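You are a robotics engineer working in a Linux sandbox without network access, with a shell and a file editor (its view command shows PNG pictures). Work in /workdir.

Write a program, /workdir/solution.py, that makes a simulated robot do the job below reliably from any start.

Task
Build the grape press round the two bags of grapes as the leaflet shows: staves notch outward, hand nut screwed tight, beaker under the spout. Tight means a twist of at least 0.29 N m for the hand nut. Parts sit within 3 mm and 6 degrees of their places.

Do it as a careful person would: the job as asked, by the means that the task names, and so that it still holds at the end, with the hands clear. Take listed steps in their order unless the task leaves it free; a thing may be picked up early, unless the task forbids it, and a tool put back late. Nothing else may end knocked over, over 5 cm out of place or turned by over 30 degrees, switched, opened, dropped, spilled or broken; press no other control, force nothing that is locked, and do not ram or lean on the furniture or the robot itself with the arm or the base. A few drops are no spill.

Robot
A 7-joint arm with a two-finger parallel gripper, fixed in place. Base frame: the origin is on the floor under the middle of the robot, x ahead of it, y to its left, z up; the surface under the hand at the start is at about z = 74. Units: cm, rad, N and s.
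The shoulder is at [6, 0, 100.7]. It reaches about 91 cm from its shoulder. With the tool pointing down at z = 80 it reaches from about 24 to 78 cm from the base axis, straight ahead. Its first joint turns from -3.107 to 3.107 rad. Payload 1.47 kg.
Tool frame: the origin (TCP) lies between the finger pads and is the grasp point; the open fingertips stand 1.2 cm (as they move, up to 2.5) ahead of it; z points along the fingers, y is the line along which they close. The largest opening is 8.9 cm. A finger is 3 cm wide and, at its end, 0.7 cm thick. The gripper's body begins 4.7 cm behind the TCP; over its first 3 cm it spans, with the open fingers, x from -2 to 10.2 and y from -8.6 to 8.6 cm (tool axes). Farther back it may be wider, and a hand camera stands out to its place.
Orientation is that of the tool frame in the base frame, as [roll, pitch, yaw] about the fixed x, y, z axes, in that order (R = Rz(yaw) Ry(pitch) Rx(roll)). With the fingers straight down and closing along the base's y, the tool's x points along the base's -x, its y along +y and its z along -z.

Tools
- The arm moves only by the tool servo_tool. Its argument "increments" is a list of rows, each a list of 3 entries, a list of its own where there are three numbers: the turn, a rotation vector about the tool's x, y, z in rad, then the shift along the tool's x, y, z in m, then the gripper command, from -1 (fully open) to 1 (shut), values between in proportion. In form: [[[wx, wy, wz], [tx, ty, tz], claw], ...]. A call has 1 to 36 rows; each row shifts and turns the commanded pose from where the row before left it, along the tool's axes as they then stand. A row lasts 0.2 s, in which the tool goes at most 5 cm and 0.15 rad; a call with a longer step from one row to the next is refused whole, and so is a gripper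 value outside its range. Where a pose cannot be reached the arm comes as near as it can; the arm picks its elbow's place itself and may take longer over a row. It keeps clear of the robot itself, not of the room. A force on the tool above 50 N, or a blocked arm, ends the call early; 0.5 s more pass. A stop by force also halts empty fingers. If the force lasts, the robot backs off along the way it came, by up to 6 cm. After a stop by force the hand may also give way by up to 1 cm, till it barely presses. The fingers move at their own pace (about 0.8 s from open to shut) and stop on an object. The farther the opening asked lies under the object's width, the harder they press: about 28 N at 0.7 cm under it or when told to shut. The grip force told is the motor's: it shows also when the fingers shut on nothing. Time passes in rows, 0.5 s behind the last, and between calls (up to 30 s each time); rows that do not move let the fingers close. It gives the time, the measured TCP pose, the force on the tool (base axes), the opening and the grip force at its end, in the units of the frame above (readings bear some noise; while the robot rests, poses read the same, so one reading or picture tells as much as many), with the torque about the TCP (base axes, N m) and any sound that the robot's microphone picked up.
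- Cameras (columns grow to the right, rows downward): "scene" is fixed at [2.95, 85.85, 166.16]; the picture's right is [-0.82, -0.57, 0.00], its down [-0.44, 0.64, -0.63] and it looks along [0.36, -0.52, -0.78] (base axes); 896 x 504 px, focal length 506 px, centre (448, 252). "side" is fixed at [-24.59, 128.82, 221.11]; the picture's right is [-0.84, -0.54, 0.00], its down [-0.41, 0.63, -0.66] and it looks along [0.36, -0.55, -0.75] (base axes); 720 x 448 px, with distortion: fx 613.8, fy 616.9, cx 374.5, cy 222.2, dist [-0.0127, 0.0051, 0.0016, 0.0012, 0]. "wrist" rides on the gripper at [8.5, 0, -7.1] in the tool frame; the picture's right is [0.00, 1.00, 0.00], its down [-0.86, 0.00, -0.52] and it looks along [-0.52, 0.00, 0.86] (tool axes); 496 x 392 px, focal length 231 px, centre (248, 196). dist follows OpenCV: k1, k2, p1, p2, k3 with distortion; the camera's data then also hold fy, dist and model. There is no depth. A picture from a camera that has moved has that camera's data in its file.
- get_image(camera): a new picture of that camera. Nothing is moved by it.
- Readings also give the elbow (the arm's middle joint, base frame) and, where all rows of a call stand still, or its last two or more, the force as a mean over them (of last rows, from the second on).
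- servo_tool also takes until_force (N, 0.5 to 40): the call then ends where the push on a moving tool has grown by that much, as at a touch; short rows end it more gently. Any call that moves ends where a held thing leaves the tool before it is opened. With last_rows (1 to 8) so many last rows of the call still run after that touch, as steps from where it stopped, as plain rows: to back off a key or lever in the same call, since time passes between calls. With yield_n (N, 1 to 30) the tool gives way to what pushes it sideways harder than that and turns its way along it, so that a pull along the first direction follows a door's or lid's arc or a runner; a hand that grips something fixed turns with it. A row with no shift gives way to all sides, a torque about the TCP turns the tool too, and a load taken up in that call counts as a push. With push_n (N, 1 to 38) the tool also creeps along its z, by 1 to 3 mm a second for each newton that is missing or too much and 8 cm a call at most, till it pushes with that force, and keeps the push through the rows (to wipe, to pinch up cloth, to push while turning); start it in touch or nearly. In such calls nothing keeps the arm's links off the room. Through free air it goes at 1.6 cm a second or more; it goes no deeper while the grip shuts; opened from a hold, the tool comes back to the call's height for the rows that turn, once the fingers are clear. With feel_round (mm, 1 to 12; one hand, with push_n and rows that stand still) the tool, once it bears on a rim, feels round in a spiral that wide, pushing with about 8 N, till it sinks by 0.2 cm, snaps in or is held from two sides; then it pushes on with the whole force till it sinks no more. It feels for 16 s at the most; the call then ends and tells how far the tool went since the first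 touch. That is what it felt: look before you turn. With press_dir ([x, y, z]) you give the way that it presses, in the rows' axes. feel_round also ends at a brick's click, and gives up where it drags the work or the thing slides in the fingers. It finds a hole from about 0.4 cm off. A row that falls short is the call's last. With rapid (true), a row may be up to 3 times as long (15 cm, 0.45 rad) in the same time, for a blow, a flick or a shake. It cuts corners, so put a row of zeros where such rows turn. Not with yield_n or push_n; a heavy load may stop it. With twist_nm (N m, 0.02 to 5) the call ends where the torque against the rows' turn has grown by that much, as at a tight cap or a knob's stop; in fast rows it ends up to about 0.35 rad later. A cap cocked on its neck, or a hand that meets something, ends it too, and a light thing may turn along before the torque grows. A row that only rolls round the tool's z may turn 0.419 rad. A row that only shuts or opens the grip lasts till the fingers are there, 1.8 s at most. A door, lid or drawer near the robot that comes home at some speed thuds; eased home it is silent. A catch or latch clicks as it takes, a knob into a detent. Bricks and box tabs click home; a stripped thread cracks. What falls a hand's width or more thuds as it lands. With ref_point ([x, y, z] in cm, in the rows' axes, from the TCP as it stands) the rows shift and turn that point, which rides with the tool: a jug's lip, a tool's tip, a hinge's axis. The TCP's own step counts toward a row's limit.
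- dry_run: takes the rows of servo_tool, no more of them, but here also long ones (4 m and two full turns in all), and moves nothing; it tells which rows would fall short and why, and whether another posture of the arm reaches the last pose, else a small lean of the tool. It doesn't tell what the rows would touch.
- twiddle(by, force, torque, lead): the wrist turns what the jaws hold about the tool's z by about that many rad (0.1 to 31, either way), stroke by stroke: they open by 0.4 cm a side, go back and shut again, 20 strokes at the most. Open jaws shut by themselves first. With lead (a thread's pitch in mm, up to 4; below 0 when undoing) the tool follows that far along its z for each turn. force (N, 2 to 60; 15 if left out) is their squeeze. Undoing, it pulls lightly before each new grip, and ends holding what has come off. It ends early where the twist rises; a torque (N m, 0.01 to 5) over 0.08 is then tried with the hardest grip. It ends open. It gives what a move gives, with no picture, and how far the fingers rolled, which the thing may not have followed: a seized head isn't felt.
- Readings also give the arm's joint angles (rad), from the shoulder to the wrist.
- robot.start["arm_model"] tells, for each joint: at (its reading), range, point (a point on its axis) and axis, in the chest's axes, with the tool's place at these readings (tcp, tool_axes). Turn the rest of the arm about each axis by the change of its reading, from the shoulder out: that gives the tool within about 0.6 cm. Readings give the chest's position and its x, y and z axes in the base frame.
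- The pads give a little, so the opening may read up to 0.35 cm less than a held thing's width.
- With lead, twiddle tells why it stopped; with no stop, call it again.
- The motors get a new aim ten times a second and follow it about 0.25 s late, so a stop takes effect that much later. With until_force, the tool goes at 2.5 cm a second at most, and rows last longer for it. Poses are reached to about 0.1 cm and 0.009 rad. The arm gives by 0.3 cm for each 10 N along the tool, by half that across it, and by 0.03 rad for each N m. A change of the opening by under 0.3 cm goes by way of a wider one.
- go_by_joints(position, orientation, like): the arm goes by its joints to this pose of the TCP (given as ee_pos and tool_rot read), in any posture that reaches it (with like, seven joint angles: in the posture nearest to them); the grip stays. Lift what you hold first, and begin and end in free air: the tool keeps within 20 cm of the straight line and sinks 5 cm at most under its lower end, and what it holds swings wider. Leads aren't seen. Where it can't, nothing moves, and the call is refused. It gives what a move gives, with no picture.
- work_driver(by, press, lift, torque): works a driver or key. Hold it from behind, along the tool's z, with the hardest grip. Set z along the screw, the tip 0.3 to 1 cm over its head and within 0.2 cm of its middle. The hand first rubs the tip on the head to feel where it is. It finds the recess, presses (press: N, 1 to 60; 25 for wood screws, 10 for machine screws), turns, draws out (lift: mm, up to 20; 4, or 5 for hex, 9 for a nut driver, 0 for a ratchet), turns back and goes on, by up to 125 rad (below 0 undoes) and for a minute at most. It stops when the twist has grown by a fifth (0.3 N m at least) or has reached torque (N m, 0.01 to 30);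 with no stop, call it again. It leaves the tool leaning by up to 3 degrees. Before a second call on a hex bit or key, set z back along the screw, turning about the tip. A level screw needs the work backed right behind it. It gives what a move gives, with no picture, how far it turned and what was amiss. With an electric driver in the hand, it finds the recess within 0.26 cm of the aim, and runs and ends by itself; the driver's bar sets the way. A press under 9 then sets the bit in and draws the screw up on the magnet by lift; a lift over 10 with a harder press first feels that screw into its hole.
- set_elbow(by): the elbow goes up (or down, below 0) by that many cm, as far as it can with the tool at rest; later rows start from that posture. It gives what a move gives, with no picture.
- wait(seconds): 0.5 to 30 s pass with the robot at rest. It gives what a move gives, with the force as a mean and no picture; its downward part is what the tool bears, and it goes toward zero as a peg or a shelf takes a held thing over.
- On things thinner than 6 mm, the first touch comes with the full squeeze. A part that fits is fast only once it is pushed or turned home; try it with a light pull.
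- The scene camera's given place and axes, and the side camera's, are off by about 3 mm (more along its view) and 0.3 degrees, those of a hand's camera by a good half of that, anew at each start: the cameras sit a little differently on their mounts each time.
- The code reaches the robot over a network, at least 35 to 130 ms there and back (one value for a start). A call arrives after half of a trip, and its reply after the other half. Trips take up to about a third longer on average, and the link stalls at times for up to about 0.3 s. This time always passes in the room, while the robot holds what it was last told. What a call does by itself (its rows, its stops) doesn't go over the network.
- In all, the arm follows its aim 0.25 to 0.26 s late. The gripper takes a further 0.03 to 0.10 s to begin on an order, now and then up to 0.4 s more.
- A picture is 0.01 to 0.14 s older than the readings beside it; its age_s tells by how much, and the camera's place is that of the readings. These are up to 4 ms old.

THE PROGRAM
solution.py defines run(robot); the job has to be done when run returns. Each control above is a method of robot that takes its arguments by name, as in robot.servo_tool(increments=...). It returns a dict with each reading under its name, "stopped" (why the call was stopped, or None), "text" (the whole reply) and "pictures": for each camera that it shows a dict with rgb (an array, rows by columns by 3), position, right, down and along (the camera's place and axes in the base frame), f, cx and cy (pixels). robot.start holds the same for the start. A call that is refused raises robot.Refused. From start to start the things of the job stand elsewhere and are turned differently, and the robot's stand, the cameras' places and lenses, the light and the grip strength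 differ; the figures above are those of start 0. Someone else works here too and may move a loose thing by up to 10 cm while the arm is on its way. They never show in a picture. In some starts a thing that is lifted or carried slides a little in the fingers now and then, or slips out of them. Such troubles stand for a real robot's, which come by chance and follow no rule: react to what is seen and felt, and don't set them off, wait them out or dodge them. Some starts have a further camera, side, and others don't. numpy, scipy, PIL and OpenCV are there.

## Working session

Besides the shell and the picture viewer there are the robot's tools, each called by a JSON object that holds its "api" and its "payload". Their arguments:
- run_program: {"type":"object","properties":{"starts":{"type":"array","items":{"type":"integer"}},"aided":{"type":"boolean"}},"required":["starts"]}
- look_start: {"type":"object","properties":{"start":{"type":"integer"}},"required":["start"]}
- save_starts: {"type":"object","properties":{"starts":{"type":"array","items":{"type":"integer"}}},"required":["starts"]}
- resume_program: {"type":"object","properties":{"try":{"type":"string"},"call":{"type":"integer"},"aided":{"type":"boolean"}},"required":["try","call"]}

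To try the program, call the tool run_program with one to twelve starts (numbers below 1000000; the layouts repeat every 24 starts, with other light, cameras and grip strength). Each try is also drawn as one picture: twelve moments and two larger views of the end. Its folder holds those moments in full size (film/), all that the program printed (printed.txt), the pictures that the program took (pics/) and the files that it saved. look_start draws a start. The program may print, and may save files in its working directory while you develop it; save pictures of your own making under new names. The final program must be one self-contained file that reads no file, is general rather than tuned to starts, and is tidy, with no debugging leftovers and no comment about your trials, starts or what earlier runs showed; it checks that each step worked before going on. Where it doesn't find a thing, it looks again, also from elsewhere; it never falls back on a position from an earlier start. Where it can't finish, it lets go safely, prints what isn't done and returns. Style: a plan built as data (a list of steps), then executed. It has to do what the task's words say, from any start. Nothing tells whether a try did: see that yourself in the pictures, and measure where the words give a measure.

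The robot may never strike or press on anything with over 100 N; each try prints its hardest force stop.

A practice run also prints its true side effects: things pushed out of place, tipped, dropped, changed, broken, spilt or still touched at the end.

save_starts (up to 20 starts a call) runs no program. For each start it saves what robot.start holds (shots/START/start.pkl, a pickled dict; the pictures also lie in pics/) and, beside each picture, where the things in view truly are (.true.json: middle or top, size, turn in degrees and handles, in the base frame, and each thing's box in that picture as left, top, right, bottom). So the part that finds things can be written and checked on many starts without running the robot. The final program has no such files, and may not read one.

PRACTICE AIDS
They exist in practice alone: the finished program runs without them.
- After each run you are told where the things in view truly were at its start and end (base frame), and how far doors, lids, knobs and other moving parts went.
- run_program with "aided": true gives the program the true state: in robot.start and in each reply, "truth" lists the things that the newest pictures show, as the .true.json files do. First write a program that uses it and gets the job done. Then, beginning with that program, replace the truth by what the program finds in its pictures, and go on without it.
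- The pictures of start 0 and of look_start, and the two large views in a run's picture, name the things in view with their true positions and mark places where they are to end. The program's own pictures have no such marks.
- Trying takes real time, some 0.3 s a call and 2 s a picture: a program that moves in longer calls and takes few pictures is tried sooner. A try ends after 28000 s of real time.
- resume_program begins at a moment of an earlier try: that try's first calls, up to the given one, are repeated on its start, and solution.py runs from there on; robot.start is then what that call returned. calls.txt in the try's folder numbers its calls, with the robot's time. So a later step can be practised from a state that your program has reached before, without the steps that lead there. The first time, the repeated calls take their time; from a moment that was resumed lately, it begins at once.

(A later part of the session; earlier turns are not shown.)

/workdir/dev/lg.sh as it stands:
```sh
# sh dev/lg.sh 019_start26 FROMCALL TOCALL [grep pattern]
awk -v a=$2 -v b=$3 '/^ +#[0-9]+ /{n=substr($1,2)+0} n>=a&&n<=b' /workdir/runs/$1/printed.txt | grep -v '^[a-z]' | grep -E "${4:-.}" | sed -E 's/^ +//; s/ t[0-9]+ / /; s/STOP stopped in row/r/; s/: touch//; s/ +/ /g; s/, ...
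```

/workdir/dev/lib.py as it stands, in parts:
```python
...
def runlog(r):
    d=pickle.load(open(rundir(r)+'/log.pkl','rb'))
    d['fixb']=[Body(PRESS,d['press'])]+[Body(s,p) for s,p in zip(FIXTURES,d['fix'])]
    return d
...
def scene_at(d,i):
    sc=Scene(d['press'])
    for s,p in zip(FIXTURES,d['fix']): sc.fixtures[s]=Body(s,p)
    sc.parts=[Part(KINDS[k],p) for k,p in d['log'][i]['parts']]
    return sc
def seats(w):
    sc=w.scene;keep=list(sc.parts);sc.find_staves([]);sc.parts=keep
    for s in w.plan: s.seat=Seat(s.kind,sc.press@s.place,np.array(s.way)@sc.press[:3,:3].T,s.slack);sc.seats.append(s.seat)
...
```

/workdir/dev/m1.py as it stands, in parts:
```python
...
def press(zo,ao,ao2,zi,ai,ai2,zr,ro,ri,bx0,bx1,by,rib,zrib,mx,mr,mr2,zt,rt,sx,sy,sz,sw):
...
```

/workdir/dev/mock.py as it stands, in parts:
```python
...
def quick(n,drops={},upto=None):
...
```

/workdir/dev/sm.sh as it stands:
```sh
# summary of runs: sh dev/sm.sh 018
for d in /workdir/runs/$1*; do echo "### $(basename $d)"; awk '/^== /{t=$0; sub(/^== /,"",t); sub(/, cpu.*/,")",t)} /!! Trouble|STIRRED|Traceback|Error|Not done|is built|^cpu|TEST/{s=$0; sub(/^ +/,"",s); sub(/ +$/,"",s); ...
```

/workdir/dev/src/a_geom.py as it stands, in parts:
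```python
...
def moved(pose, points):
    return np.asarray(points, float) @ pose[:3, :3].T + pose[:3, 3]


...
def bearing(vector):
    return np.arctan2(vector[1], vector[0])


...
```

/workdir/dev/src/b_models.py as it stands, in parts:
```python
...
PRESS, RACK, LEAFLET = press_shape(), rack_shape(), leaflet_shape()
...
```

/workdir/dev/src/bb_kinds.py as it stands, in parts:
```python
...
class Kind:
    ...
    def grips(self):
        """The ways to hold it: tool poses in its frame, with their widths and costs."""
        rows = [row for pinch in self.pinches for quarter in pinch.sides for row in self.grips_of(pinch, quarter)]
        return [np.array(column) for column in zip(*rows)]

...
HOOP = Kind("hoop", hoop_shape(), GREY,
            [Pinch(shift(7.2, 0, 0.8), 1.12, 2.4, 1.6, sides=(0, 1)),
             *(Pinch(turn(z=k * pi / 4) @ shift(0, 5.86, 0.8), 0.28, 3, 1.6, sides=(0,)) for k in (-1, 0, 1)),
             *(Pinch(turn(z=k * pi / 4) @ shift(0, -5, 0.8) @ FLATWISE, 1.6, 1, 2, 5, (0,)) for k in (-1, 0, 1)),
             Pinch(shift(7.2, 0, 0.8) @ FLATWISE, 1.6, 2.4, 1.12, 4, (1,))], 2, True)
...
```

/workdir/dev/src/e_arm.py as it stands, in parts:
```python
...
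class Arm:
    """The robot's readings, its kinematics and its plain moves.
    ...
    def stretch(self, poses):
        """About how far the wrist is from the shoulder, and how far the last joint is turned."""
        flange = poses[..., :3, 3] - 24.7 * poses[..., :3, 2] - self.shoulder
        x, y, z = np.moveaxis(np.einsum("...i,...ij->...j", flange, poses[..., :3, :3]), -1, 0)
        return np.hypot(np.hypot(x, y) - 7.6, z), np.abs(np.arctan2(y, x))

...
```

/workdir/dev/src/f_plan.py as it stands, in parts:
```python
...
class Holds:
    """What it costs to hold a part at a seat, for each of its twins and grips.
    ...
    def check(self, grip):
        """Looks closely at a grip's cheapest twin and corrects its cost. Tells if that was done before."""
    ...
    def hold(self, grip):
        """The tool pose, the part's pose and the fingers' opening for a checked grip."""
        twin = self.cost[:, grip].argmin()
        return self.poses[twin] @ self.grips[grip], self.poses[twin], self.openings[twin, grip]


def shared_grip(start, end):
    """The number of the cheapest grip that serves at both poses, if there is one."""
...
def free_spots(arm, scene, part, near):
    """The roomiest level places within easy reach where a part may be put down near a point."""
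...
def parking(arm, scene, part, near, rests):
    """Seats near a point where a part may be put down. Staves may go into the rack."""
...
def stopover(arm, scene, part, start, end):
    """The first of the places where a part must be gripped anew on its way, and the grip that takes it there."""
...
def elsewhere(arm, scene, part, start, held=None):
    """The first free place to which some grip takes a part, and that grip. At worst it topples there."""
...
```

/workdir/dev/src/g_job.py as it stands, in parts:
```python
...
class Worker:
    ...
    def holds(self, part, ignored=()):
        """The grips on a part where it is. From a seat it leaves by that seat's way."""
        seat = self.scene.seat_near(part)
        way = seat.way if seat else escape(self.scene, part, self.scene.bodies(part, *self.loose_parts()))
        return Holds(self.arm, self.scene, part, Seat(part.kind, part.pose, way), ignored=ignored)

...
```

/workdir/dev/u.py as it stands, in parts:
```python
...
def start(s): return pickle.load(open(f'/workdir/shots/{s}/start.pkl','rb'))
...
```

```bash
cd /workdir/dev; sh sm.sh 024; sh lg.sh 024_start51 298 420 | head -150
```

```text
### 024_start51
    found staves 0
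  stave 6 /1 (call 298): TEST drag stave [-10.66 -2.66 0.44] u-232,-973v y166.6
    found stave [-10.45 -8.14 0.45] u-195,-981v y-11.3 0.56
  stave 6 /2 (call 315): the robot refused: it found no way there; nothing moved
  hoop /1 (call 458): the hand has no room
     x22
  hoop /22 (call 624): Not done: hoop, half plate 1, half plate 2, block 1, block 2, disc, washer, hand nut
  hoop /22 (call 624): cpu 137
#299 go_by T[-13.15 -11.72 11.48] u75,375v y173.5 F[ 0.6 0.5 -0.6] o0.99 
p0 #301 go_by T[-13.54 -4.28 11.93] u159,-193v y82.6 F[0.6 0.6 0.9] o0.99 
p1 examine stave: [-10.66 -2.66 0.44] u-232,-973v y166.6 trust 0.56 lead 10 moved [0.02 0. ] each [0.72 0.37]
TEST drag stave [-10.66 -2.66 0.44] u-232,-973v y166.6
#303 servo3 T[-13.55 -4.29 11.95] u159,-193v y82.7 F[ 1. 0.1 -0.7] o0.0 
#304 go_by T[-11.32 -6.34 11.16] u-0,186v y-141.7 F[-0.7 -0.3 0.5] o0.0 
#305 go_by T[-11.39 -6.27 8.58] u-1,185v y-141.8 F[ 0.2 -0.3 0.6] o0.0 
#306 servo9 u6 T[-11.36 -5.52 4.17] u-1,185v y-141.8 F[1.3 0.5 0.4] o0.0 
#307 servo8 u4 T[-11.42 -5.52 3.49] u-1,185v y-141.7 F[ 0.7 0.5 -0.4] o0.0 r 8 
#308 servo4 p7 p[0.11665640004177259, -0.14502659266211837, 0.9825266264840408] u15 T[-11.43 -6.15 3.51] u-5,194v y-141.9 F[ 3. -0.5 5.5] o0.0 
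#309 servo4 p7 p[0.11665640004177259, -0.14502659266211837, 0.9825266264840408] u15 T[-11.42 -7.06 3.49] u-7,195v y-141.9 F[ 3.2 -0.3 7.8] o0.0 
#310 servo4 p7 p[0.11665640004177259, -0.14502659266211837, 0.9825266264840408] u15 T[-11.47 -8.13 3.47] u-7,193v y-141.9 F[2.8 1.2 5.8] o0.0 
#311 servo4 p7 p[0.11665640004177259, -0.14502659266211837, 0.9825266264840408] u15 T[-11.45 -9.08 3.47] u-8,194v y-141.9 F[2.8 0.2 7.9] o0.0 
#312 servo4 p7 p[0.11665640004177259, -0.14502659266211837, 0.9825266264840408] u15 T[-11.44 -10.11 3.49] u-7,193v y-141.9 F[ 3.4 -0.7 6.4] o0.0 
#313 servo5 p7 p[0.11665640004177259, -0.14502659266211837, 0.9825266264840408] u15 T[-10.64 -11.23 3.53] u-10,193v y-141.8 F[1.6 3. 5.4] o0.0 
#314 servo2 u14 T[-10.48 -11.60 3.67] u-10,193v y-141.8 F[ 0.2 1. -0.1] o0.0 
#315 servo10 u14 T[-10.55 -12.24 8.40] u-10,193v y-141.8 F[-0.1 0. 0. ] o0.0 
== stave 6 /2 (call 315)
#316 go_by T[-10.53 -12.26 11.15] u-10,193v y-141.8 F[ 0.1 -0.1 -0.1] o0.0 
#317 go_by T[-21.36 -12.91 20.59] u380,-2v y-137.6 F[ 0.1 0.7 -0.2] o0.0 
p2 #319 go_by T[-11.44 -14.14 23.19] u-4,0v y-94.8 F[0.7 0.1 0. ] o0.0 
p3 #321 go_by T[-3.05 -22.02 17.32] u-228,687v y17.9 F[-0.1 -0.1 0.6] o0.0 
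p4 #323 go_by T[-7.48 -8.83 23.20] u2,4v y17.8 F[0.8 1. 0.4] o0.0 
p5 #325 go_by T[-9.80 0.78 20.31] u-67,-372v y85.6 F[ 0.2 -0.8 0.7] o0.0 
p6 #327 go_by T[-14.76 -8.38 23.22] u3,0v y153.0 F[ 0.1 -0.5 0. ] o0.0 
p7 found stave [-10.45 -8.14 0.45] u-195,-981v y-11.3 0.56
#329 go_by T[-12.54 -17.27 11.57] u50,376v y177.0 F[ 0. 0.2 -0.2] o0.0 
p8 #331 go_by T[-11.16 -12.08 12.50] u5,1v y64.7 F[0. 0.2 0.7] o0.0 
p9 examine stave: [-10.37 -7.98 0.44] u-196,-981v y168.7 trust 0.64 lead 10 moved [0.18 3.14] each [0.71 0.51]
#333 go_by T[-12.47 -17.05 11.61] u56,378v y176.7 F[ 0.3 -0.5 -0.4] o0.0 
p10 #335 go_by T[-11.11 -12.04 12.46] u1,-1v y64.7 F[ 0. -0.1 -0.3] o0.0 
p11 examine stave: [-10.40 -7.96 0.45] u-193,-981v y168.9 trust 0.57 lead 10 moved [0.04 0. ] each [0.6 0.5]
grip stave w 3.4 [-11.28 -12.42 2.94] u50,254v y-101.1 tip [-0. -0.11 3.91] cost 3.64 way [[0.0, 0.0, 4.0]]
#337 servo3 T[-11.11 -12.04 12.47] u1,-1v y64.7 F[-0.2 1.2 0.8] o3.99 
#338 go_by T[-11.52 -13.61 11.20] u51,252v y-101.1 F[0.2 0.5 0.4] o3.99 
#339 go_by T[-11.54 -13.58 7.27] u51,252v y-101.1 F[-0.2 0.3 -0.1] o3.99 
p12 #341 servo9 u6 T[-11.30 -12.47 2.88] u52,252v y-101.2 F[ 0.3 0. -0.7] o3.99 
#342 servo3 T[-11.30 -12.47 2.90] u52,252v y-101.2 F[0.5 1.2 0.6] o3.4 
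#343 servo8 u14 L[-10.40 -8.00 4.43] u-195,-981v y168.8 F[-0.2 -0.8 -0.3] o3.4 
#344 go_by L[-10.41 -8.04 8.95] u-194,-981v y168.8 F[0.1 0.5 0.4] o3.4 
#345 go_by L[-10.40 -8.01 8.94] u-195,-981 y168.8 F[ 1. -0.4 0.4] o3.4 
p13 held: change [0.017, 0.002, 0.062, 0.002, 0.002, 0.0] 0.8069479182471526 [-10.40 -8.01 8.86] u-195,-981 y168.8
put stave [-30.58 -16.29 1.09] u-0,-0 y-1.3
#347 go_by L[-10.43 -8.05 12.94] u-195,-981 y168.8 F[-0.8 0.4 -0.1] o3.4 
!! Trouble the robot refused: it found no way there; nothing moved
#348 servo2 L[-10.21 -8.75 12.45] u-379,-925v y157.7 F[ 0.1 0.1 -0.1] o3.4 
#349 servo2 L[-10.04 -9.37 12.11] u-545,-833v y147.1 F[0. 0.9 0.1] o3.4 
#350 servo2 L[-10.16 -10.18 11.93] u-695,-706v y136.3 F[-0.5 -0.2 0.2] o3.4 
#351 servo2 L[-10.38 -10.90 11.77] u-815,-556v y126.4 F[-0.8 0.7 -0.2] o3.4 
#352 servo2 L[-10.83 -11.51 11.73] u-906,-390v y116.7 F[-0.4 -0.3 -0.8] o3.4 
#353 servo2 L[-11.38 -12.26 11.59] u-968,-213v y106.4 F[-0.2 0.5 -1.1] o3.4 
#354 servo2 L[-12.31 -12.86 11.41] u-997,-52v y95.4 F[ 0.3 -0.6 -0.1] o3.4 
#355 servo2 L[-13.58 -13.44 11.29] u-995,85 y82.1 F[ 0.6 -0.4 -0.3] o3.4 
#356 servo2 L[-15.08 -13.89 11.12] u-960,192 y65.3 F[ 0.2 -0.1 -0.1] o3.4 
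#357 servo2 L[-16.89 -14.15 10.94] u-891,256 y45.6 F[ 0.7 -1.1 -0.4] o3.4 
#358 servo2 L[-19.08 -14.49 10.73] u-785,270 y27.3 F[ 0.4 0.2 -0.6] o3.4 
#359 servo3 L[-21.49 -14.68 10.78] u-640,242 y13.0 F[ 0.6 -1. -0.3] o3.4 
#360 servo3 L[-24.28 -15.10 11.05] u-456,175 y4.3 F[-0.1 0.3 0.2] o3.4 
#361 servo3 L[-27.28 -15.54 11.58] u-243,91 y0.1 F[0.8 0.2 0.6] o3.4 
#362 servo3 L[-30.63 -16.34 12.41] u-2,-2 y-1.3 F[-0.3 1.2 -0.5] o3.4 
#363 go_by L[-30.62 -16.29 5.58] u-3,-0 y-1.5 F[ 0.5 0.2 -0.6] o3.4 
p14 held: change [-0.015, -0.004, 0.029, -0.002, 0.004, 0.0] 0.6698044373636896 [-30.62 -16.25 5.56] u-3,-4 y-1.6
#365 servo4 u6 L[-30.62 -16.34 3.76] u3,1 y-1.1 F[-0.9 -0.1 0.3] o3.4 
p15 held: change [-0.011, -0.003, -0.063, -0.005, -0.017, 0.001] 0.7208613983941728 [-30.62 -16.48 3.75] u3,18 y-1.4
#367 servo1 u10 L[-30.65 -16.35 3.62] u-3,1 y-1.4 F[-0.4 -0.8 -0.5] o3.4 
#368 servo23 u8 L[-30.58 -16.30 1.05] u-3,-1 y-1.4 F[ 0.6 -1.1 1.9] o3.4 r 22 
#369 servo3 T[-30.64 -18.79 5.65] u19,969v y89.5 F[0.1 0.3 0. ] o3.66 
#370 servo8 u14 T[-30.61 -18.67 9.63] u19,969v y89.5 F[0.9 0.7 0.5] o3.66 
#371 servo2 u14 T[-30.50 -18.75 10.07] u19,969v y89.5 F[ 0.3 -0.1 1.5] o3.66 
== stave 6 /3 (call 371)
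#372 go_by T[-30.53 -18.77 20.12] u18,969v y89.6 F[-0.2 -0.3 -0.6] o3.66 
#373 go_by T[-32.99 -19.48 19.62] u158,251v y-168.7 F[-0.3 -0.4 0.7] o3.66 
#374 go_by T[-32.99 -19.51 16.96] u161,251v y-168.8 F[ 0.3 -0.3 -0.6] o3.66 
p16 #376 go_by T[-29.01 -17.19 20.00] u-363,-116v y36.5 F[ 0.5 0.3 -0.1] o3.66 
p17 examine stave: [-30.57 -16.29 1.09] u-0,-0 y-1.8 trust 0.62 lead 10 moved [0.04 0.01] each [0.62 0.59]
grip stave w 0.9 [-29.79 -16.31 9.27] u-259,8v y178.2 tip [0.13 0. 5.79] cost 0.43 way [[0.0, 0.0, 4.5], [0.0, 0.0, 2.7]]
#378 servo3 T[-29.00 -17.17 19.92] u-363,-116v y36.5 F[ 0.4 0.5 -0.5] o2.49 
#379 go_by T[-28.65 -16.36 13.55] u-259,9v y178.3 F[0. 0.5 0.1] o2.49 
p18 #381 servo9 u6 T[-29.75 -16.37 9.27] u-259,8v y178.7 F[0.3 0.3 1.4] o2.49 
#382 servo3 T[-29.75 -16.38 9.27] u-259,7v y178.7 F[ 0.2 -0.3 0.1] o0.89 
#383 servo6 u14 L[-30.67 -16.36 3.81] u-0,-2 y-1.3 F[ 0.9 -1.2 -0.9] o0.89 
#384 servo4 u14 L[-30.70 -16.31 5.52] u-0,-2 y-1.3 F[-0.4 0.8 -1. ] o0.89 
#385 go_by L[-30.68 -16.31 8.49] u-2,-2 y-1.3 F[-0.6 0.2 -0.7] o0.89 
#386 go_by L[-30.59 -16.27 8.44] u-0,-1 y-1.3 F[-0.5 0.6 -0.6] o0.89 
p19 held: change [-0.009, -0.009, -0.004, -0.009, -0.003, -0.002] 0.7124777775140828 [-30.56 -16.22 8.44] u-4,-10 y-1.3
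put stave [-3.85 3.85 7.20] u0,0 y-135.0
#388 go_by L[-3.80 3.92 17.64] u-3,-2 y-134.9 F[-0.2 -0.9 -0.6] o0.89 
p20 held: change [-0.092, 0.001, 0.366, 0.002, -0.019, -0.001] 0.7795049583490907 [-3.90 3.85 17.26] u12,10 y-134.9
#390 go_by L[-3.88 3.83 17.65] u-0,2 y-135.2 F[ 0.3 -0.1 0.1] o0.89 
p21 held: change [0.016, 0.001, -0.024, -0.001, -0.0, -0.002] 0.8020833333287684 [-3.87 3.83 17.67] u-1,3 y-135.1
#392 servo17 u6 L[-3.88 3.81 9.71] u1,4 y-135.1 F[ 0.4 -0.6 -0.1] o0.89 
p22 held: change [-0.034, 0.002, 0.055, -0.001, 0.0, 0.0] 0.7632640291810748 [-3.88 3.79 9.65] u-0,4 y-135.1
#394 servo1 u10 L[-3.90 3.92 9.60] u-0,4 y-135.0 F[-0.6 0. -0.6] o0.89 
#395 servo11 u12 L[-3.85 3.86 8.02] u-0,4 y-135.0 F[-0.5 0.8 0.1] o0.89 
#396 servo3 T[-4.43 3.30 16.61] u192,200v y44.8 F[ 0.2 -0.9 0.1] o1.19 
#397 servo9 u14 T[-4.54 3.15 20.70] u191,202v y44.8 F[-0.4 0.4 -1.5] o1.19 
#398 servo12 u14 T[-4.42 3.17 26.13] u191,202v y44.8 F[-0.5 -0.2 0.4] o1.19 
== stave 6 /4 (call 398)
#399 go_by T[-6.77 1.88 24.07] u267,131v y-63.8 F[ 0.5 -0.2 -0.3] o1.19 
p23 #401 go_by T[-6.73 1.84 26.21] u267,131v y-63.8 F[-0.6 0. -0.2] o1.19 
#402 go_by T[-0.99 5.91 26.21] u-263,-136v y116.6 F[0. 0.6 0.6] o1.19 
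#403 go_by T[-0.97 5.91 24.19] u-265,-132v y116.1 F[ 0.9 -0.1 0. ] o1.19 
p24 examine stave: [-3.85 3.90 7.20] u-0,-6 y-134.9 trust 0.64 lead 10 moved [0.82 0.01] each [0.58 0.67]
== stave 7 /1 (call 404)
#405 go_by T[-36.72 -14.51 16.81] u-36,375v y169.7 F[0.8 0.6 0.2] o1.19 
p25 #407 go_by T[-35.02 -10.80 20.02] u-366,-104v y34.4 F[ 0.4 -0.4 0.7] o1.19 
p26 examine stave: [-36.63 -10.01 1.09] u-0,-0 y-0.8 trust 0.63 lead 10 moved [0.06 0.01] each [0.62 0.61]
grip stave w 0.9 [-35.85 -10.02 9.27] u-259,4v y179.2 tip [0.13 0. 5.79] cost 0.43 way [[0.0, 0.0, 4.5], [0.0, 0.0, 2.7]]
#409 servo3 T[-35.07 -10.88 19.94] u-364,-104v y34.5 F[ 0.2 -0.1 0.3] o2.53 
#410 go_by T[-34.75 -10.10 13.54] u-255,8v y179.0 F[ 0. 0.4 -0.6] o2.53 
p27 #412 servo10 u6 T[-35.89 -10.01 9.19] u-257,6v y179.5 F[-0.2 1.2 -0.3] o2.53 
#413 servo3 T[-35.89 -10.01 9.18] u-257,6v y179.5 F[-0.2 0.5 -0.2] o0.93 
#414 servo6 u14 L[-36.60 -10.06 3.87] u-0,-4 y-0.6 F[ 0.5 -0.5 -0.1] o0.93 
#415 servo4 u14 L[-36.69 -10.14 5.62] u-0,-4 y-0.6 F[0.6 0.6 0.4] o0.93 
#416 go_by L[-36.69 -10.11 8.48] u-0,-4 y-0.6 F[ 0.9 -0.5 -0.2] o0.93 
#417 go_by L[-36.65 -9.97 8.47] u-0,-4 y-0.6 F[ 0.3 0.3 -0.4] o0.93 
p28 held: change [-0.009, -0.004, -0.008, -0.004, -0.003, -0.004] 0.6484788832161239 [-36.63 -9.95 8.48] u-3,-8 y-0.4
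put stave [-5.45 0.00 7.20] u0,0 y-90.0
#419 go_by L[-5.42 -0.02 17.67] u-5,1 y-89.9 F[ 0.7 0.9 -0.4] o0.93 
p29 held: change [0.008, 0.007, 0.037, 0.001, -0.003, -0.001] 0.8170984503286486 [-5.42 -0.02 17.64] u-4,3 y-89.9
```

```bash
cd /workdir/dev; export OMP_NUM_THREADS=1 OPENBLAS_NUM_THREADS=1; sh lg.sh 024_start51 455 475; cat lib.py; cat t18.py
```

```text
#455 go_by T[-7.40 -5.53 24.67] u252,147v y163.5 F[-0.6 0.5 0.2] o1.17 
p39 #457 go_by T[-2.73 -5.29 27.55] u-375,67v y8.7 F[-0.3 0.5 -0.4] o1.17 
p40 examine stave: [-3.75 -3.84 7.20] u-8,-1 y-45.3 trust 0.75 lead 10 moved [1.46 0.01] each [0.79 0.63]
== hoop /1 (call 458)
#459 go_by T[-35.85 -0.51 12.00] u-154,532v y-175.7 F[-0.1 1.1 -0.7] o1.17 
p41 #461 go_by T[-35.88 -0.50 15.30] u-155,530v y-175.8 F[-0.1 -0.6 0.7] o1.17 
#462 go_by T[-30.72 5.06 15.40] u-537,115v y89.5 F[0.3 0. 0.4] o1.17 
#463 go_by T[-30.68 5.14 12.10] u-538,120v y89.6 F[-0.3 -0.2 0.3] o1.17 
p42 examine hoop: [-37.02 5.85 1.13] u-126,97 y-152.4 trust 0.79 lead 0 moved [0.1 0.01] each [0.78 0.8 ]
!! Trouble the hand has no room
== hoop /2 (call 464)
#465 go_by T[-30.62 5.18 15.42] u-537,119v y89.5 F[ 0.4 0.2 -0.6] o1.17 
#466 go_by T[-35.82 -0.50 15.48] u-157,530v y-175.6 F[ 0. 0.8 -0.3] o1.17 
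#467 go_by T[-35.84 -0.54 11.96] u-147,531v y-175.9 F[-0.2 -0.4 -0.6] o1.17 
p43 #469 go_by T[-35.84 -0.50 15.54] u-151,531v y-175.8 F[ 0.3 -0.3 -0.2] o1.17 
#470 go_by T[-30.66 5.12 15.48] u-538,112v y89.8 F[0.6 0.3 0.5] o1.17 
#471 go_by T[-30.69 5.04 12.06] u-538,113v y89.7 F[ 0.3 -0.2 0.4] o1.17 
p44 examine hoop: [-37.01 5.84 1.08] u-124,96 y-152.5 trust 0.80 lead 0 moved [0.05 0. ] each [0.79 0.8 ]
!! Trouble the hand has no room
== hoop /3 (call 472)
#473 go_by T[-30.66 5.05 15.47] u-538,115v y89.7 F[-0.5 0.2 0.5] o1.17 
#474 go_by T[-35.83 -0.54 15.48] u-151,532v y-175.9 F[ 0.8 -0.8 0.7] o1.17 
#475 go_by T[-35.75 -0.55 11.95] u-150,531v y-176.0 F[-1.4 -0.4 -0.3] o1.17 
from u import *
import time,sys
for _f in sorted(glob.glob('/workdir/dev/src/*.py')): exec(compile(open(_f).read(),_f,'exec'))
def draw(v,bodies,c=None,half=80,sc=4,col=(0,255,0),others=()):
    if half:
        c=v.project(moved(bodies[0][1],bodies[0][0].middle) if c is None else c); x0,y0=np.round(c-half).astype(int); size=(int(2*half*sc),)*2
    else: x0=y0=0; size=tuple(np.int32(v.size*sc))
    M=np.float32([[sc,0,-x0*sc],[0,sc,-y0*sc]]); im=cv2.warpAffine(v.rgb[:,:,::-1],M,size,flags=cv2.INTER_CUBIC)
    for s,T in bodies:
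        for p in v.project(moved(T,s.points[v.visible(s,T,others)])): cv2.circle(im,tuple(np.int32((p-[x0,y0])*sc*16)),16 if sc>2 else 8,col,-1,cv2.LINE_AA,4)
    return im
def survey(s):
    d=pickle.load(open(glob.glob(f'/workdir/runs/00[89]_start{s}/survey.pkl')[0],'rb'))
    d['V']=[View(p,T@d['mount'],Body(hand_shape(round(o,1)),T)) for p,T,o in d['log']]
    d['S']=View(d['scene'],camera_pose(d['scene']))
    return d
KINDS={k.name:k for k in (BEAKER,BAG,STAVE,HOOP,PLATE,BLOCK,DISC,WASHER,NUT)}
KINDS['plate']=PLATE
NAME={'juice beaker':'beaker','bag of grapes':'bag','half round plate':'half plate','press block':'block','basket stave':'stave','basket hoop':'hoop'}
def truepose(t):
    k=KINDS[NAME[t['name']]];return k,shift(*t['centre'])@turn(z=np.radians(t['yaw']))@shift(*-k.shape.middle)
def label(im,s): cv2.putText(im,str(s),(2,14),0,.45,(255,255,0)); return im
def rundir(r): return sorted(glob.glob(f'/workdir/runs/*_start{r}' if isinstance(r,int) else f'/workdir/runs/{r}*'))[-1]
def runlog(r):
    d=pickle.load(open(rundir(r)+'/log.pkl','rb'))
    d['fixb']=[Body(PRESS,d['press'])]+[Body(s,p) for s,p in zip(FIXTURES,d['fix'])]
    return d
def vw(d,i):
    e=d['log'][i];return View(dict(rgb=cv2.imdecode(e['png'],1),f=e['f'],cx=e['c'][0],cy=e['c'][1]),e['tool']@d['mount'],Body(hand_shape(round(e['opening'],1)),e['tool']))
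def show(r,idx,half=0,sc=1,n=3,out='a',plain=False):
    d=runlog(r);ims=[]
    for i in idx:
        e=d['log'][i];B=[(KINDS[k].shape,p) for k,p in e['fits'][-1:]];c=moved(B[0][1],B[0][0].middle) if B else moved(e['tool'],[0,0,3])
        ims.append(label(draw(vw(d,i),[] if plain else B,c=c,half=half,sc=sc),i))
    cv2.imwrite(f'/workdir/v/{out}.png',grid(ims,n))
from scipy.spatial import cKDTree
def mfit(make,par,sets,free=None,reaches=(3,2,2,1.5,1.5,1,1)):
    """sets: list of [pose,views,others,leeway]; shared params"""
    par=dict(par);free=free or list(par);m=len(free)
    for reach in reaches:
        s=make(**par);dP=[];f=lambda s:np.c_[s.points,np.abs(unit(s.spans))*2]
        for k in free:
            s2=make(**{**par,k:par[k]+0.003});d=s2.points[cKDTree(f(s2)).query(f(s))[1]]-s.points;t=unit(s.spans);d-=t*(d*t).sum(1)[:,None];d[norm(d,axis=1)>.03]=0;dP.append(d/.003)
        HH=np.eye(m)*30;gg=np.zeros(m);keep=[];E=[0,0]
        for S in sets:
            T,views,others,lee=S;H=np.diag(np.r_[1/np.square(lee),np.zeros(m)]);g=np.zeros(6+m)
            for v in views:
                c=v.visible(s,T,others)
                if not len(c):continue
                pts,found,nr,q,sh=match_edges(v,s,T,c,reach);Wp=moved(T,pts);e,sl=v.misfit(Wp,found,nr)
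                J=np.c_[slopes_in(T,Wp,sl),np.array([((d[c]@T[:3,:3].T)*sl).sum(1) for d in dP]).T]
                w=q*sh/(1+(e/(.5*reach))**2);H+=J.T@(J*w[:,None]);g+=J.T@(w*e);E[0]+=(w*e*e).sum();E[1]+=w.sum()
            K=H[6:,:6]@inv(H[:6,:6]);HH+=H[6:,6:]-K@H[:6,6:];gg+=g[6:]-K@g[:6];keep.append((H,g))
        d=-np.linalg.solve(HH,gg)
        for S,(H,g) in zip(sets,keep): S[0]=S[0]@screw(-np.linalg.solve(H[:6,:6],g[:6]+H[:6,6:]@d))
        for k,x in zip(free,d):par[k]+=x
    s=make(**par);print({k:round(float(v),3) for k,v in par.items()},'rms %.2f'%np.sqrt(E[0]/E[1]),'sup %.2f'%np.mean([support(s,S[0],S[1],S[2]) for S in sets]))
    return par
def scene_at(d,i):
    sc=Scene(d['press'])
    for s,p in zip(FIXTURES,d['fix']): sc.fixtures[s]=Body(s,p)
    sc.parts=[Part(KINDS[k],p) for k,p in d['log'][i]['parts']]
    return sc
def seats(w):
    sc=w.scene;keep=list(sc.parts);sc.find_staves([]);sc.parts=keep
    for s in w.plan: s.seat=Seat(s.kind,sc.press@s.place,np.array(s.way)@sc.press[:3,:3].T,s.slack);sc.seats.append(s.seat)
def inspections(r):
    d=runlog(r);L=d['log']
    for i in range(12,len(L)):
        if L[i]['fits'] and L[i-1]['fits'] and not L[i]['load'] and L[i]['fits'][-1][1] is L[i-1]['fits'][-1][1]:
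            k,P=L[i]['fits'][-1];sc=scene_at(d,i);tp=min([p for p in sc.parts if p.kind is KINDS[k]],key=lambda p:norm(p.middle-moved(P,p.shape.middle)))
            yield d,i,sc,tp,P
from mock import *
np.set_printoptions(precision=2,suppress=True,linewidth=200)
for r,s in (('019_start31',31),('022_start51',27)):
    d=runlog(r);n=len(d['log']);sc=scene_at(d,n-1);m,w=quick(s);w.scene=sc;seats(w)
    k,P=d['log'][n-1]['fits'][-1];p=min(sc.parts,key=lambda q:norm(q.pose-P));B=inv(sc.press)
    for _ in range(3):
        t=time.time();a,way=dragging(w.arm,sc,p);print(moved(B,p.middle),(B@a@shift(z=2.4))[:3,3],(way@B[:3,:3].T)[::3,:2].round().astype(int).tolist(),'z',(B@a)[:3,2],round(time.time()-t,1))
        p.pose=shift(*way[-1])@p.pose;h=w.holds(p)
        if shared_grip(h,h) is not None: print('grippable');break
```

```bash
cd /workdir/dev; export OMP_NUM_THREADS=1 OPENBLAS_NUM_THREADS=1; cat > t25.py <<'E'
from mock import *
np.set_printoptions(precision=2,suppress=True,linewidth=200)
d=runlog('024_start51');sc=scene_at(d,44);m,w=quick(27);w.scene=sc;seats(w);B=inv(sc.press)
for p in sc.parts: T=B@p.pose;print(p.kind.name,T[:3,3],(T[:2,2]*1000).round(),np.degrees(bearing(T[:,0])).round(1))
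st=[x for x in w.plan if x.title=='hoop'][0];p=[p for p in sc.parts if p.kind is HOOP][0]
def test(w,sc,p,st):
  b=Holds(w.arm,sc,p,st.seat,False);print('finite',np.isfinite(b.cost).sum())
  for g in range(len(b.grips)):
    while np.isfinite(b.least[g]) and not b.check(g):pass
  ok=np.flatnonzero(np.isfinite(b.least));print(len(ok),[(b.widths[g],round(b.least[g]+b.grip_cost[g],1)) for g in ok][:40])
  return b
b=test(w,sc,p,st)
m,w=quick(27,upto='hoop');sc=w.scene;st=[x for x in w.plan if x.title=='hoop'][0];p=[p for p in sc.parts if p.kind is HOOP][0]
b=test(w,sc,p,st)
E
python t25.py
```

```text
disc [ -6.55 -16.74  -0.01] [-0. -0.] 89.6
washer [26.   -2.35  1.1 ] [-0. -0.] 94.8
block [ 13.79 -19.08  -0.01] [-0. -0.] -107.8
block [12.11 15.74 -0.  ] [-0. -0.] 172.4
half plate [38.19  2.29  1.1 ] [-0. -0.] 0.1
hoop [-37.02   5.85   1.13] [-126.   97.] -152.4
half plate [48.19  0.59 -0.  ] [-0. -0.] -77.8
hand nut [ 31.46 -17.77   0.85] [  12. -631.] 161.0
beaker [11.35  0.09  1.1 ] [-0. -0.] 15.7
bag [-0.02  2.71  7.15] [ 3. 19.] 1.1
bag [ 0.12 -2.68  7.15] [ 4. -5.] 179.4
stave [-0.07 -5.49  7.16] [8. 4.] 0.2
stave [ 3.78 -3.92  7.11] [ 9. 12.] 44.7
stave [5.43 0.05 7.18] [ 1. -4.] 90.3
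stave [3.87 3.94 7.22] [-3. -7.] 134.2
stave [-0.09  5.38  7.21] [5. 8.] -179.9
stave [-3.85  3.9   7.2 ] [-0. -6.] -134.9
stave [-5.41 -0.01  7.21] [-3. -2.] -90.1
stave [-3.75 -3.84  7.2 ] [-8. -1.] -45.3
finite 4808
911 [(np.float64(1.12), np.float64(4.2)), (np.float64(1.12), np.float64(4.2)), (np.float64(1.12), np.float64(3.8)), (np.float64(1.12), np.float64(3.7)), (np.float64(1.12), np.float64(4.5)), (np.float64(1.12), np.float64(4.5)), (np.float64(1.12), np.float64(3.9)), (np.float64(1.12), np.float64(3.9)), (np.float64(1.12), np.float64(4.8)), (np.float64(1.12), np.float64(4.8)), (np.float64(1.12), np.float64(4.2)), (np.float64(1.12), np.float64(4.2)), (np.float64(1.12), np.float64(5.2)), (np.float64(1.12), np.float64(5.2)), (np.float64(1.12), np.float64(3.2)), (np.float64(1.12), np.float64(3.2)), (np.float64(1.12), np.float64(4.7)), (np.float64(1.12), np.float64(4.7)), (np.float64(1.12), np.float64(5.8)), (np.float64(1.12), np.float64(5.8)), (np.float64(1.12), np.float64(3.7)), (np.float64(1.12), np.float64(3.7)), (np.float64(1.12), np.float64(5.6)), (np.float64(1.12), np.float64(5.5)), (np.float64(1.12), np.float64(7.0)), (np.float64(1.12), np.float64(7.0)), (np.float64(1.12), np.float64(2.1)), (np.float64(1.12), np.float64(2.1)), (np.float64(1.12), np.float64(1.7)), (np.float64(1.12), np.float64(1.7)), (np.float64(1.12), np.float64(2.3)), (np.float64(1.12), np.float64(2.3)), (np.float64(1.12), np.float64(4.5)), (np.float64(1.12), np.float64(4.5)), (np.float64(1.12), np.float64(7.9)), (np.float64(1.12), np.float64(7.9)), (np.float64(1.12), np.float64(2.9)), (np.float64(1.12), np.float64(2.9)), (np.float64(1.12), np.float64(2.4)), (np.float64(1.12), np.float64(2.4))]
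finite 4836
911 [(np.float64(1.12), np.float64(4.2)), (np.float64(1.12), np.float64(4.2)), (np.float64(1.12), np.float64(3.8)), (np.float64(1.12), np.float64(3.7)), (np.float64(1.12), np.float64(4.5)), (np.float64(1.12), np.float64(4.5)), (np.float64(1.12), np.float64(3.9)), (np.float64(1.12), np.float64(3.9)), (np.float64(1.12), np.float64(4.8)), (np.float64(1.12), np.float64(4.8)), (np.float64(1.12), np.float64(4.2)), (np.float64(1.12), np.float64(4.2)), (np.float64(1.12), np.float64(5.2)), (np.float64(1.12), np.float64(5.2)), (np.float64(1.12), np.float64(3.2)), (np.float64(1.12), np.float64(3.2)), (np.float64(1.12), np.float64(4.7)), (np.float64(1.12), np.float64(4.7)), (np.float64(1.12), np.float64(5.8)), (np.float64(1.12), np.float64(5.8)), (np.float64(1.12), np.float64(3.7)), (np.float64(1.12), np.float64(3.7)), (np.float64(1.12), np.float64(5.6)), (np.float64(1.12), np.float64(5.5)), (np.float64(1.12), np.float64(7.0)), (np.float64(1.12), np.float64(7.0)), (np.float64(1.12), np.float64(2.1)), (np.float64(1.12), np.float64(2.1)), (np.float64(1.12), np.float64(1.7)), (np.float64(1.12), np.float64(1.7)), (np.float64(1.12), np.float64(2.3)), (np.float64(1.12), np.float64(2.3)), (np.float64(1.12), np.float64(4.5)), (np.float64(1.12), np.float64(4.5)), (np.float64(1.12), np.float64(7.9)), (np.float64(1.12), np.float64(7.9)), (np.float64(1.12), np.float64(2.9)), (np.float64(1.12), np.float64(2.9)), (np.float64(1.12), np.float64(2.4)), (np.float64(1.12), np.float64(2.4))]
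```

```bash
cd /workdir/dev; export OMP_NUM_THREADS=1 OPENBLAS_NUM_THREADS=1; cat > t25.py <<'E'
from mock import *
np.set_printoptions(precision=2,suppress=True,linewidth=200)
d=runlog('024_start51');sc=scene_at(d,44);m,w=quick(27);w.scene=sc;seats(w);B=inv(sc.press)
print(w.arm.shoulder,m.sc.press[:3,3],sc.press[:3,3]);m.start.update(d['start']);w.arm=Arm(m);print(w.arm.shoulder)
st=[x for x in w.plan if x.title=='hoop'][0];p=[p for p in sc.parts if p.kind is HOOP][0]
print(p.middle,norm((p.middle-w.arm.shoulder)[:2]),(B@sc.fixtures[RACK].pose)[:3,3])
def full(b):
  print('finite',np.isfinite(b.cost).sum())
  for g in range(len(b.grips)):
    while np.isfinite(b.least[g]) and not b.check(g):pass
  ok=np.flatnonzero(np.isfinite(b.least));print(len(ok))
  return ok
a=w.holds(p);ok=full(a)
for g in ok: T=a.hold(g)[0];print(a.widths[g],moved(a.grips[g],[0,0,2.4]),T[:3,2],T[:3,1],w.arm.stretch(T),a.least[g]+a.grip_cost[g])
b=Holds(w.arm,sc,p,st.seat,False)
print(shared_grip(a,b),[moved(B,s) for s in free_spots(w.arm,sc,p,p.middle)],len(list(parking(w.arm,sc,p,p.middle,p.kind.rests))))
print(stopover(w.arm,sc,p,a,b),elsewhere(w.arm,sc,p,a))
E
python t25.py
```

```text
[  5.99   0.01 100.7 ] [56.49 22.83 74.  ] [56.48 22.82 74.  ]
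[  6.01  -0.   100.71]
[62.52 59.93 75.92] 82.36617230674987 [-27.41 -13.25  -0.01]
finite 136
54
0.28 [3.38 4.91 1.72] [ 0.21  0.75 -0.62] [ 0.95 -0.31 -0.05] (np.float64(63.69980741773768), np.float64(0.9541400112319718)) 3.3501591233953674
0.28 [3.59 4.7  1.72] [ 0.21  0.75 -0.62] [ 0.95 -0.31 -0.05] (np.float64(63.452738278950925), np.float64(0.9565064148795664)) 3.2170048406522604
0.28 [3.8  4.49 1.18] [ 0.07  0.36 -0.93] [ 0.95 -0.31 -0.05] (np.float64(63.914639603780564), np.float64(0.46547967681725577)) 2.8054370808563514
0.28 [3.8  4.49 1.18] [ 0.07  0.36 -0.93] [-0.95  0.31  0.05] (np.float64(63.914639603780564), np.float64(2.6761129767725373)) 3.1660103144490397
0.28 [3.96 4.32 1.48] [ 0.14  0.58 -0.8 ] [ 0.95 -0.31 -0.05] (np.float64(59.48404623564515), np.float64(0.5790261447868799)) 2.8488018771015953
0.28 [3.96 4.32 1.48] [ 0.14  0.58 -0.8 ] [-0.95  0.31  0.05] (np.float64(59.48404623564515), np.float64(2.562566508802913)) 3.0357461521723432
0.28 [4.01 4.28 1.18] [ 0.07  0.36 -0.93] [ 0.95 -0.31 -0.05] (np.float64(64.18310546141574), np.float64(0.4637715158579546)) 2.465291631554629
0.28 [4.01 4.28 1.18] [ 0.07  0.36 -0.93] [-0.95  0.31  0.05] (np.float64(64.18310546141575), np.float64(2.6778211377318386)) 2.8296031678211757
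0.28 [4.18 4.11 1.48] [ 0.14  0.58 -0.8 ] [ 0.95 -0.31 -0.05] (np.float64(59.75235116826682), np.float64(0.5769527398863115)) 2.500574952655757
0.28 [4.18 4.11 1.48] [ 0.14  0.58 -0.8 ] [-0.95  0.31  0.05] (np.float64(59.75235116826683), np.float64(2.5646399137034814)) 2.687910055342717
0.28 [4.39 3.9  1.48] [ 0.14  0.58 -0.8 ] [ 0.95 -0.31 -0.05] (np.float64(60.02092592166166), np.float64(0.574892462337311)) 2.3208040800544576
0.28 [4.39 3.9  1.48] [ 0.14  0.58 -0.8 ] [-0.95  0.31  0.05] (np.float64(60.020925921661664), np.float64(2.5667001912524823)) 2.5085275359101566
0.28 [4.6  3.69 1.48] [ 0.14  0.58 -0.8 ] [ 0.95 -0.31 -0.05] (np.float64(60.28976717549101), np.float64(0.5728452051891293)) 2.2651762230984933
0.28 [4.6  3.69 1.48] [ 0.14  0.58 -0.8 ] [-0.95  0.31  0.05] (np.float64(60.28976717549101), np.float64(2.568747448400664)) 2.4532855778351954
0.28 [4.7  3.59 1.72] [ 0.21  0.75 -0.62] [ 0.95 -0.31 -0.05] (np.float64(57.53664386046851), np.float64(0.7975378838151105)) 2.680652845813874
0.28 [4.81 3.48 1.48] [ 0.14  0.58 -0.8 ] [ 0.95 -0.31 -0.05] (np.float64(60.55887166162028), np.float64(0.5708108624019518)) 2.2524383992272763
0.28 [4.81 3.48 1.48] [ 0.14  0.58 -0.8 ] [-0.95  0.31  0.05] (np.float64(60.55887166162028), np.float64(2.5707817911878412)) 2.440931218545283
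0.28 [4.91 3.38 1.72] [ 0.21  0.75 -0.62] [ 0.95 -0.31 -0.05] (np.float64(57.80659688378618), np.float64(0.7950285164765123)) 2.6093493978172777
0.28 [5.02 3.26 1.48] [ 0.14  0.58 -0.8 ] [ 0.95 -0.31 -0.05] (np.float64(60.82823616314616), np.float64(0.5687893288419777)) 2.324650291866423
0.28 [5.02 3.26 1.48] [ 0.14  0.58 -0.8 ] [-0.95  0.31  0.05] (np.float64(60.82823616314616), np.float64(2.5728033247478153)) 2.51352416128329
0.28 [5.12 3.16 1.72] [ 0.21  0.75 -0.62] [ 0.95 -0.31 -0.05] (np.float64(58.07680970457872), np.float64(0.7925314421825278)) 2.635178456440484
0.28 [5.24 3.05 1.48] [ 0.14  0.58 -0.8 ] [ 0.95 -0.31 -0.05] (np.float64(61.09785751344416), np.float64(0.5667805002764004)) 2.441547847870587
0.28 [5.24 3.05 1.48] [ 0.14  0.58 -0.8 ] [-0.95  0.31  0.05] (np.float64(61.09785751344416), np.float64(2.5748121533133927)) 2.63080037255129
0.28 [5.33 2.95 1.72] [ 0.21  0.75 -0.62] [ 0.95 -0.31 -0.05] (np.float64(58.34727896965392), np.float64(0.7900466017334901)) 2.697854883974169
0.28 [5.45 2.84 1.48] [ 0.14  0.58 -0.8 ] [ 0.95 -0.31 -0.05] (np.float64(61.367732595235786), np.float64(0.5647842733682925)) 2.6476083796996828
0.28 [5.45 2.84 1.48] [ 0.14  0.58 -0.8 ] [-0.95  0.31  0.05] (np.float64(61.367732595235786), np.float64(2.5768083802215003)) 2.8372371842877504
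0.28 [5.55 2.74 1.72] [ 0.21  0.75 -0.62] [ 0.95 -0.31 -0.05] (np.float64(58.61800138245797), np.float64(0.7875739359040697)) 2.855570391063389
0.28 [5.66 2.63 1.48] [ 0.14  0.58 -0.8 ] [ 0.95 -0.31 -0.05] (np.float64(61.63785833967531), np.float64(0.5628005456714036)) 2.975499907691269
0.28 [5.66 2.63 1.48] [ 0.14  0.58 -0.8 ] [-0.95  0.31  0.05] (np.float64(61.637858339675326), np.float64(2.5787921079183893)) 3.1655026361408947
0.28 [5.76 2.53 1.72] [ 0.21  0.75 -0.62] [ 0.95 -0.31 -0.05] (np.float64(58.888973701924456), np.float64(0.7851133854523652)) 3.1968140742632496
0.28 [3.83 4.46 1.02] [ 0.07  0.36 -0.93] [ 0.95 -0.31 -0.05] (np.float64(63.93365062955627), np.float64(0.46574370176722785)) 2.290089002487194
0.28 [3.83 4.46 1.02] [ 0.07  0.36 -0.93] [-0.95  0.31  0.05] (np.float64(63.93365062955627), np.float64(2.675848951822565)) 2.650084418649346
0.28 [4.04 4.24 1.02] [ 0.07  0.36 -0.93] [ 0.95 -0.31 -0.05] (np.float64(64.20225644289164), np.float64(0.4640337469872444)) 2.117713288777223
0.28 [4.04 4.24 1.02] [ 0.07  0.36 -0.93] [-0.95  0.31  0.05] (np.float64(64.20225644289165), np.float64(2.6775589066025485)) 2.48145093338183
0.28 [4.23 4.05 1.32] [ 0.14  0.58 -0.8 ] [ 0.95 -0.31 -0.05] (np.float64(59.81376869353769), np.float64(0.5775043598597975)) 2.145836983304742
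0.28 [4.23 4.05 1.32] [ 0.14  0.58 -0.8 ] [-0.95  0.31  0.05] (np.float64(59.8137686935377), np.float64(2.5640882937299954)) 2.3330681080763256
0.28 [4.44 3.84 1.32] [ 0.14  0.58 -0.8 ] [ 0.95 -0.31 -0.05] (np.float64(60.08247639444238), np.float64(0.5754405921788397)) 2.030955412358291
0.28 [4.44 3.84 1.32] [ 0.14  0.58 -0.8 ] [-0.95  0.31  0.05] (np.float64(60.08247639444238), np.float64(2.5661520614109534)) 2.218575548172988
0.28 [4.66 3.63 1.32] [ 0.14  0.58 -0.8 ] [ 0.95 -0.31 -0.05] (np.float64(60.351449064060674), np.float64(0.5733898733296301)) 1.9947220739473823
0.28 [4.66 3.63 1.32] [ 0.14  0.58 -0.8 ] [-0.95  0.31  0.05] (np.float64(60.35144906406068), np.float64(2.568202780260163)) 2.1827287611583555
0.28 [4.8  3.49 1.56] [ 0.21  0.75 -0.62] [ 0.95 -0.31 -0.05] (np.float64(57.66593062328141), np.float64(0.7987010775500751)) 2.4382446811266085
0.28 [4.87 3.42 1.32] [ 0.14  0.58 -0.8 ] [ 0.95 -0.31 -0.05] (np.float64(60.62068345709674), np.float64(0.5713520970299157)) 1.992436392910978
0.28 [4.87 3.42 1.32] [ 0.14  0.58 -0.8 ] [-0.95  0.31  0.05] (np.float64(60.62068345709674), np.float64(2.5702405565598774)) 2.1808271919051205
0.28 [5.01 3.28 1.56] [ 0.21  0.75 -0.62] [ 0.95 -0.31 -0.05] (np.float64(57.93601506557288), np.float64(0.7961860123205093)) 2.3914937462881225
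0.28 [5.08 3.21 1.32] [ 0.14  0.58 -0.8 ] [ 0.95 -0.31 -0.05] (np.float64(60.890176379087016), np.float64(0.5693271579047788)) 2.0871413937449406
0.28 [5.08 3.21 1.32] [ 0.14  0.58 -0.8 ] [-0.95  0.31  0.05] (np.float64(60.890176379087016), np.float64(2.572265495685014)) 2.2759138847718523
0.28 [5.22 3.07 1.56] [ 0.21  0.75 -0.62] [ 0.95 -0.31 -0.05] (np.float64(58.20635738852542), np.float64(0.7936832674674795)) 2.4192440422162615
0.28 [5.29 2.99 1.32] [ 0.14  0.58 -0.8 ] [ 0.95 -0.31 -0.05] (np.float64(61.15992468545529), np.float64(0.567314951481644)) 2.237039499857419
0.28 [5.29 2.99 1.32] [ 0.14  0.58 -0.8 ] [-0.95  0.31  0.05] (np.float64(61.15992468545529), np.float64(2.574277702108149)) 2.426191282859316
0.28 [5.43 2.85 1.56] [ 0.21  0.75 -0.62] [ 0.95 -0.31 -0.05] (np.float64(58.4769542721021), np.float64(0.7911927838062988)) 2.518882170855491
0.28 [5.51 2.78 1.32] [ 0.14  0.58 -0.8 ] [ 0.95 -0.31 -0.05] (np.float64(61.429925280587426), np.float64(0.5653153741851875)) 2.454077263806479
0.28 [5.51 2.78 1.32] [ 0.14  0.58 -0.8 ] [-0.95  0.31  0.05] (np.float64(61.429925280587426), np.float64(2.5762772794046054)) 2.6436059582490667
0.28 [5.64 2.64 1.56] [ 0.21  0.75 -0.62] [ 0.95 -0.31 -0.05] (np.float64(58.74780245224397), np.float64(0.7887145021223483)) 2.69531521021041
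0.28 [5.86 2.43 1.56] [ 0.21  0.75 -0.62] [ 0.95 -0.31 -0.05] (np.float64(59.018898719733635), np.float64(0.7862483631802648)) 3.0056423649115525
None [array([-22.  ,   6.  ,   1.09]), array([26. ,  8. ,  1.1]), array([ 40. , -10. ,   1.1]), array([-18.  ,  -2.  ,   1.09])] 0
None None
```

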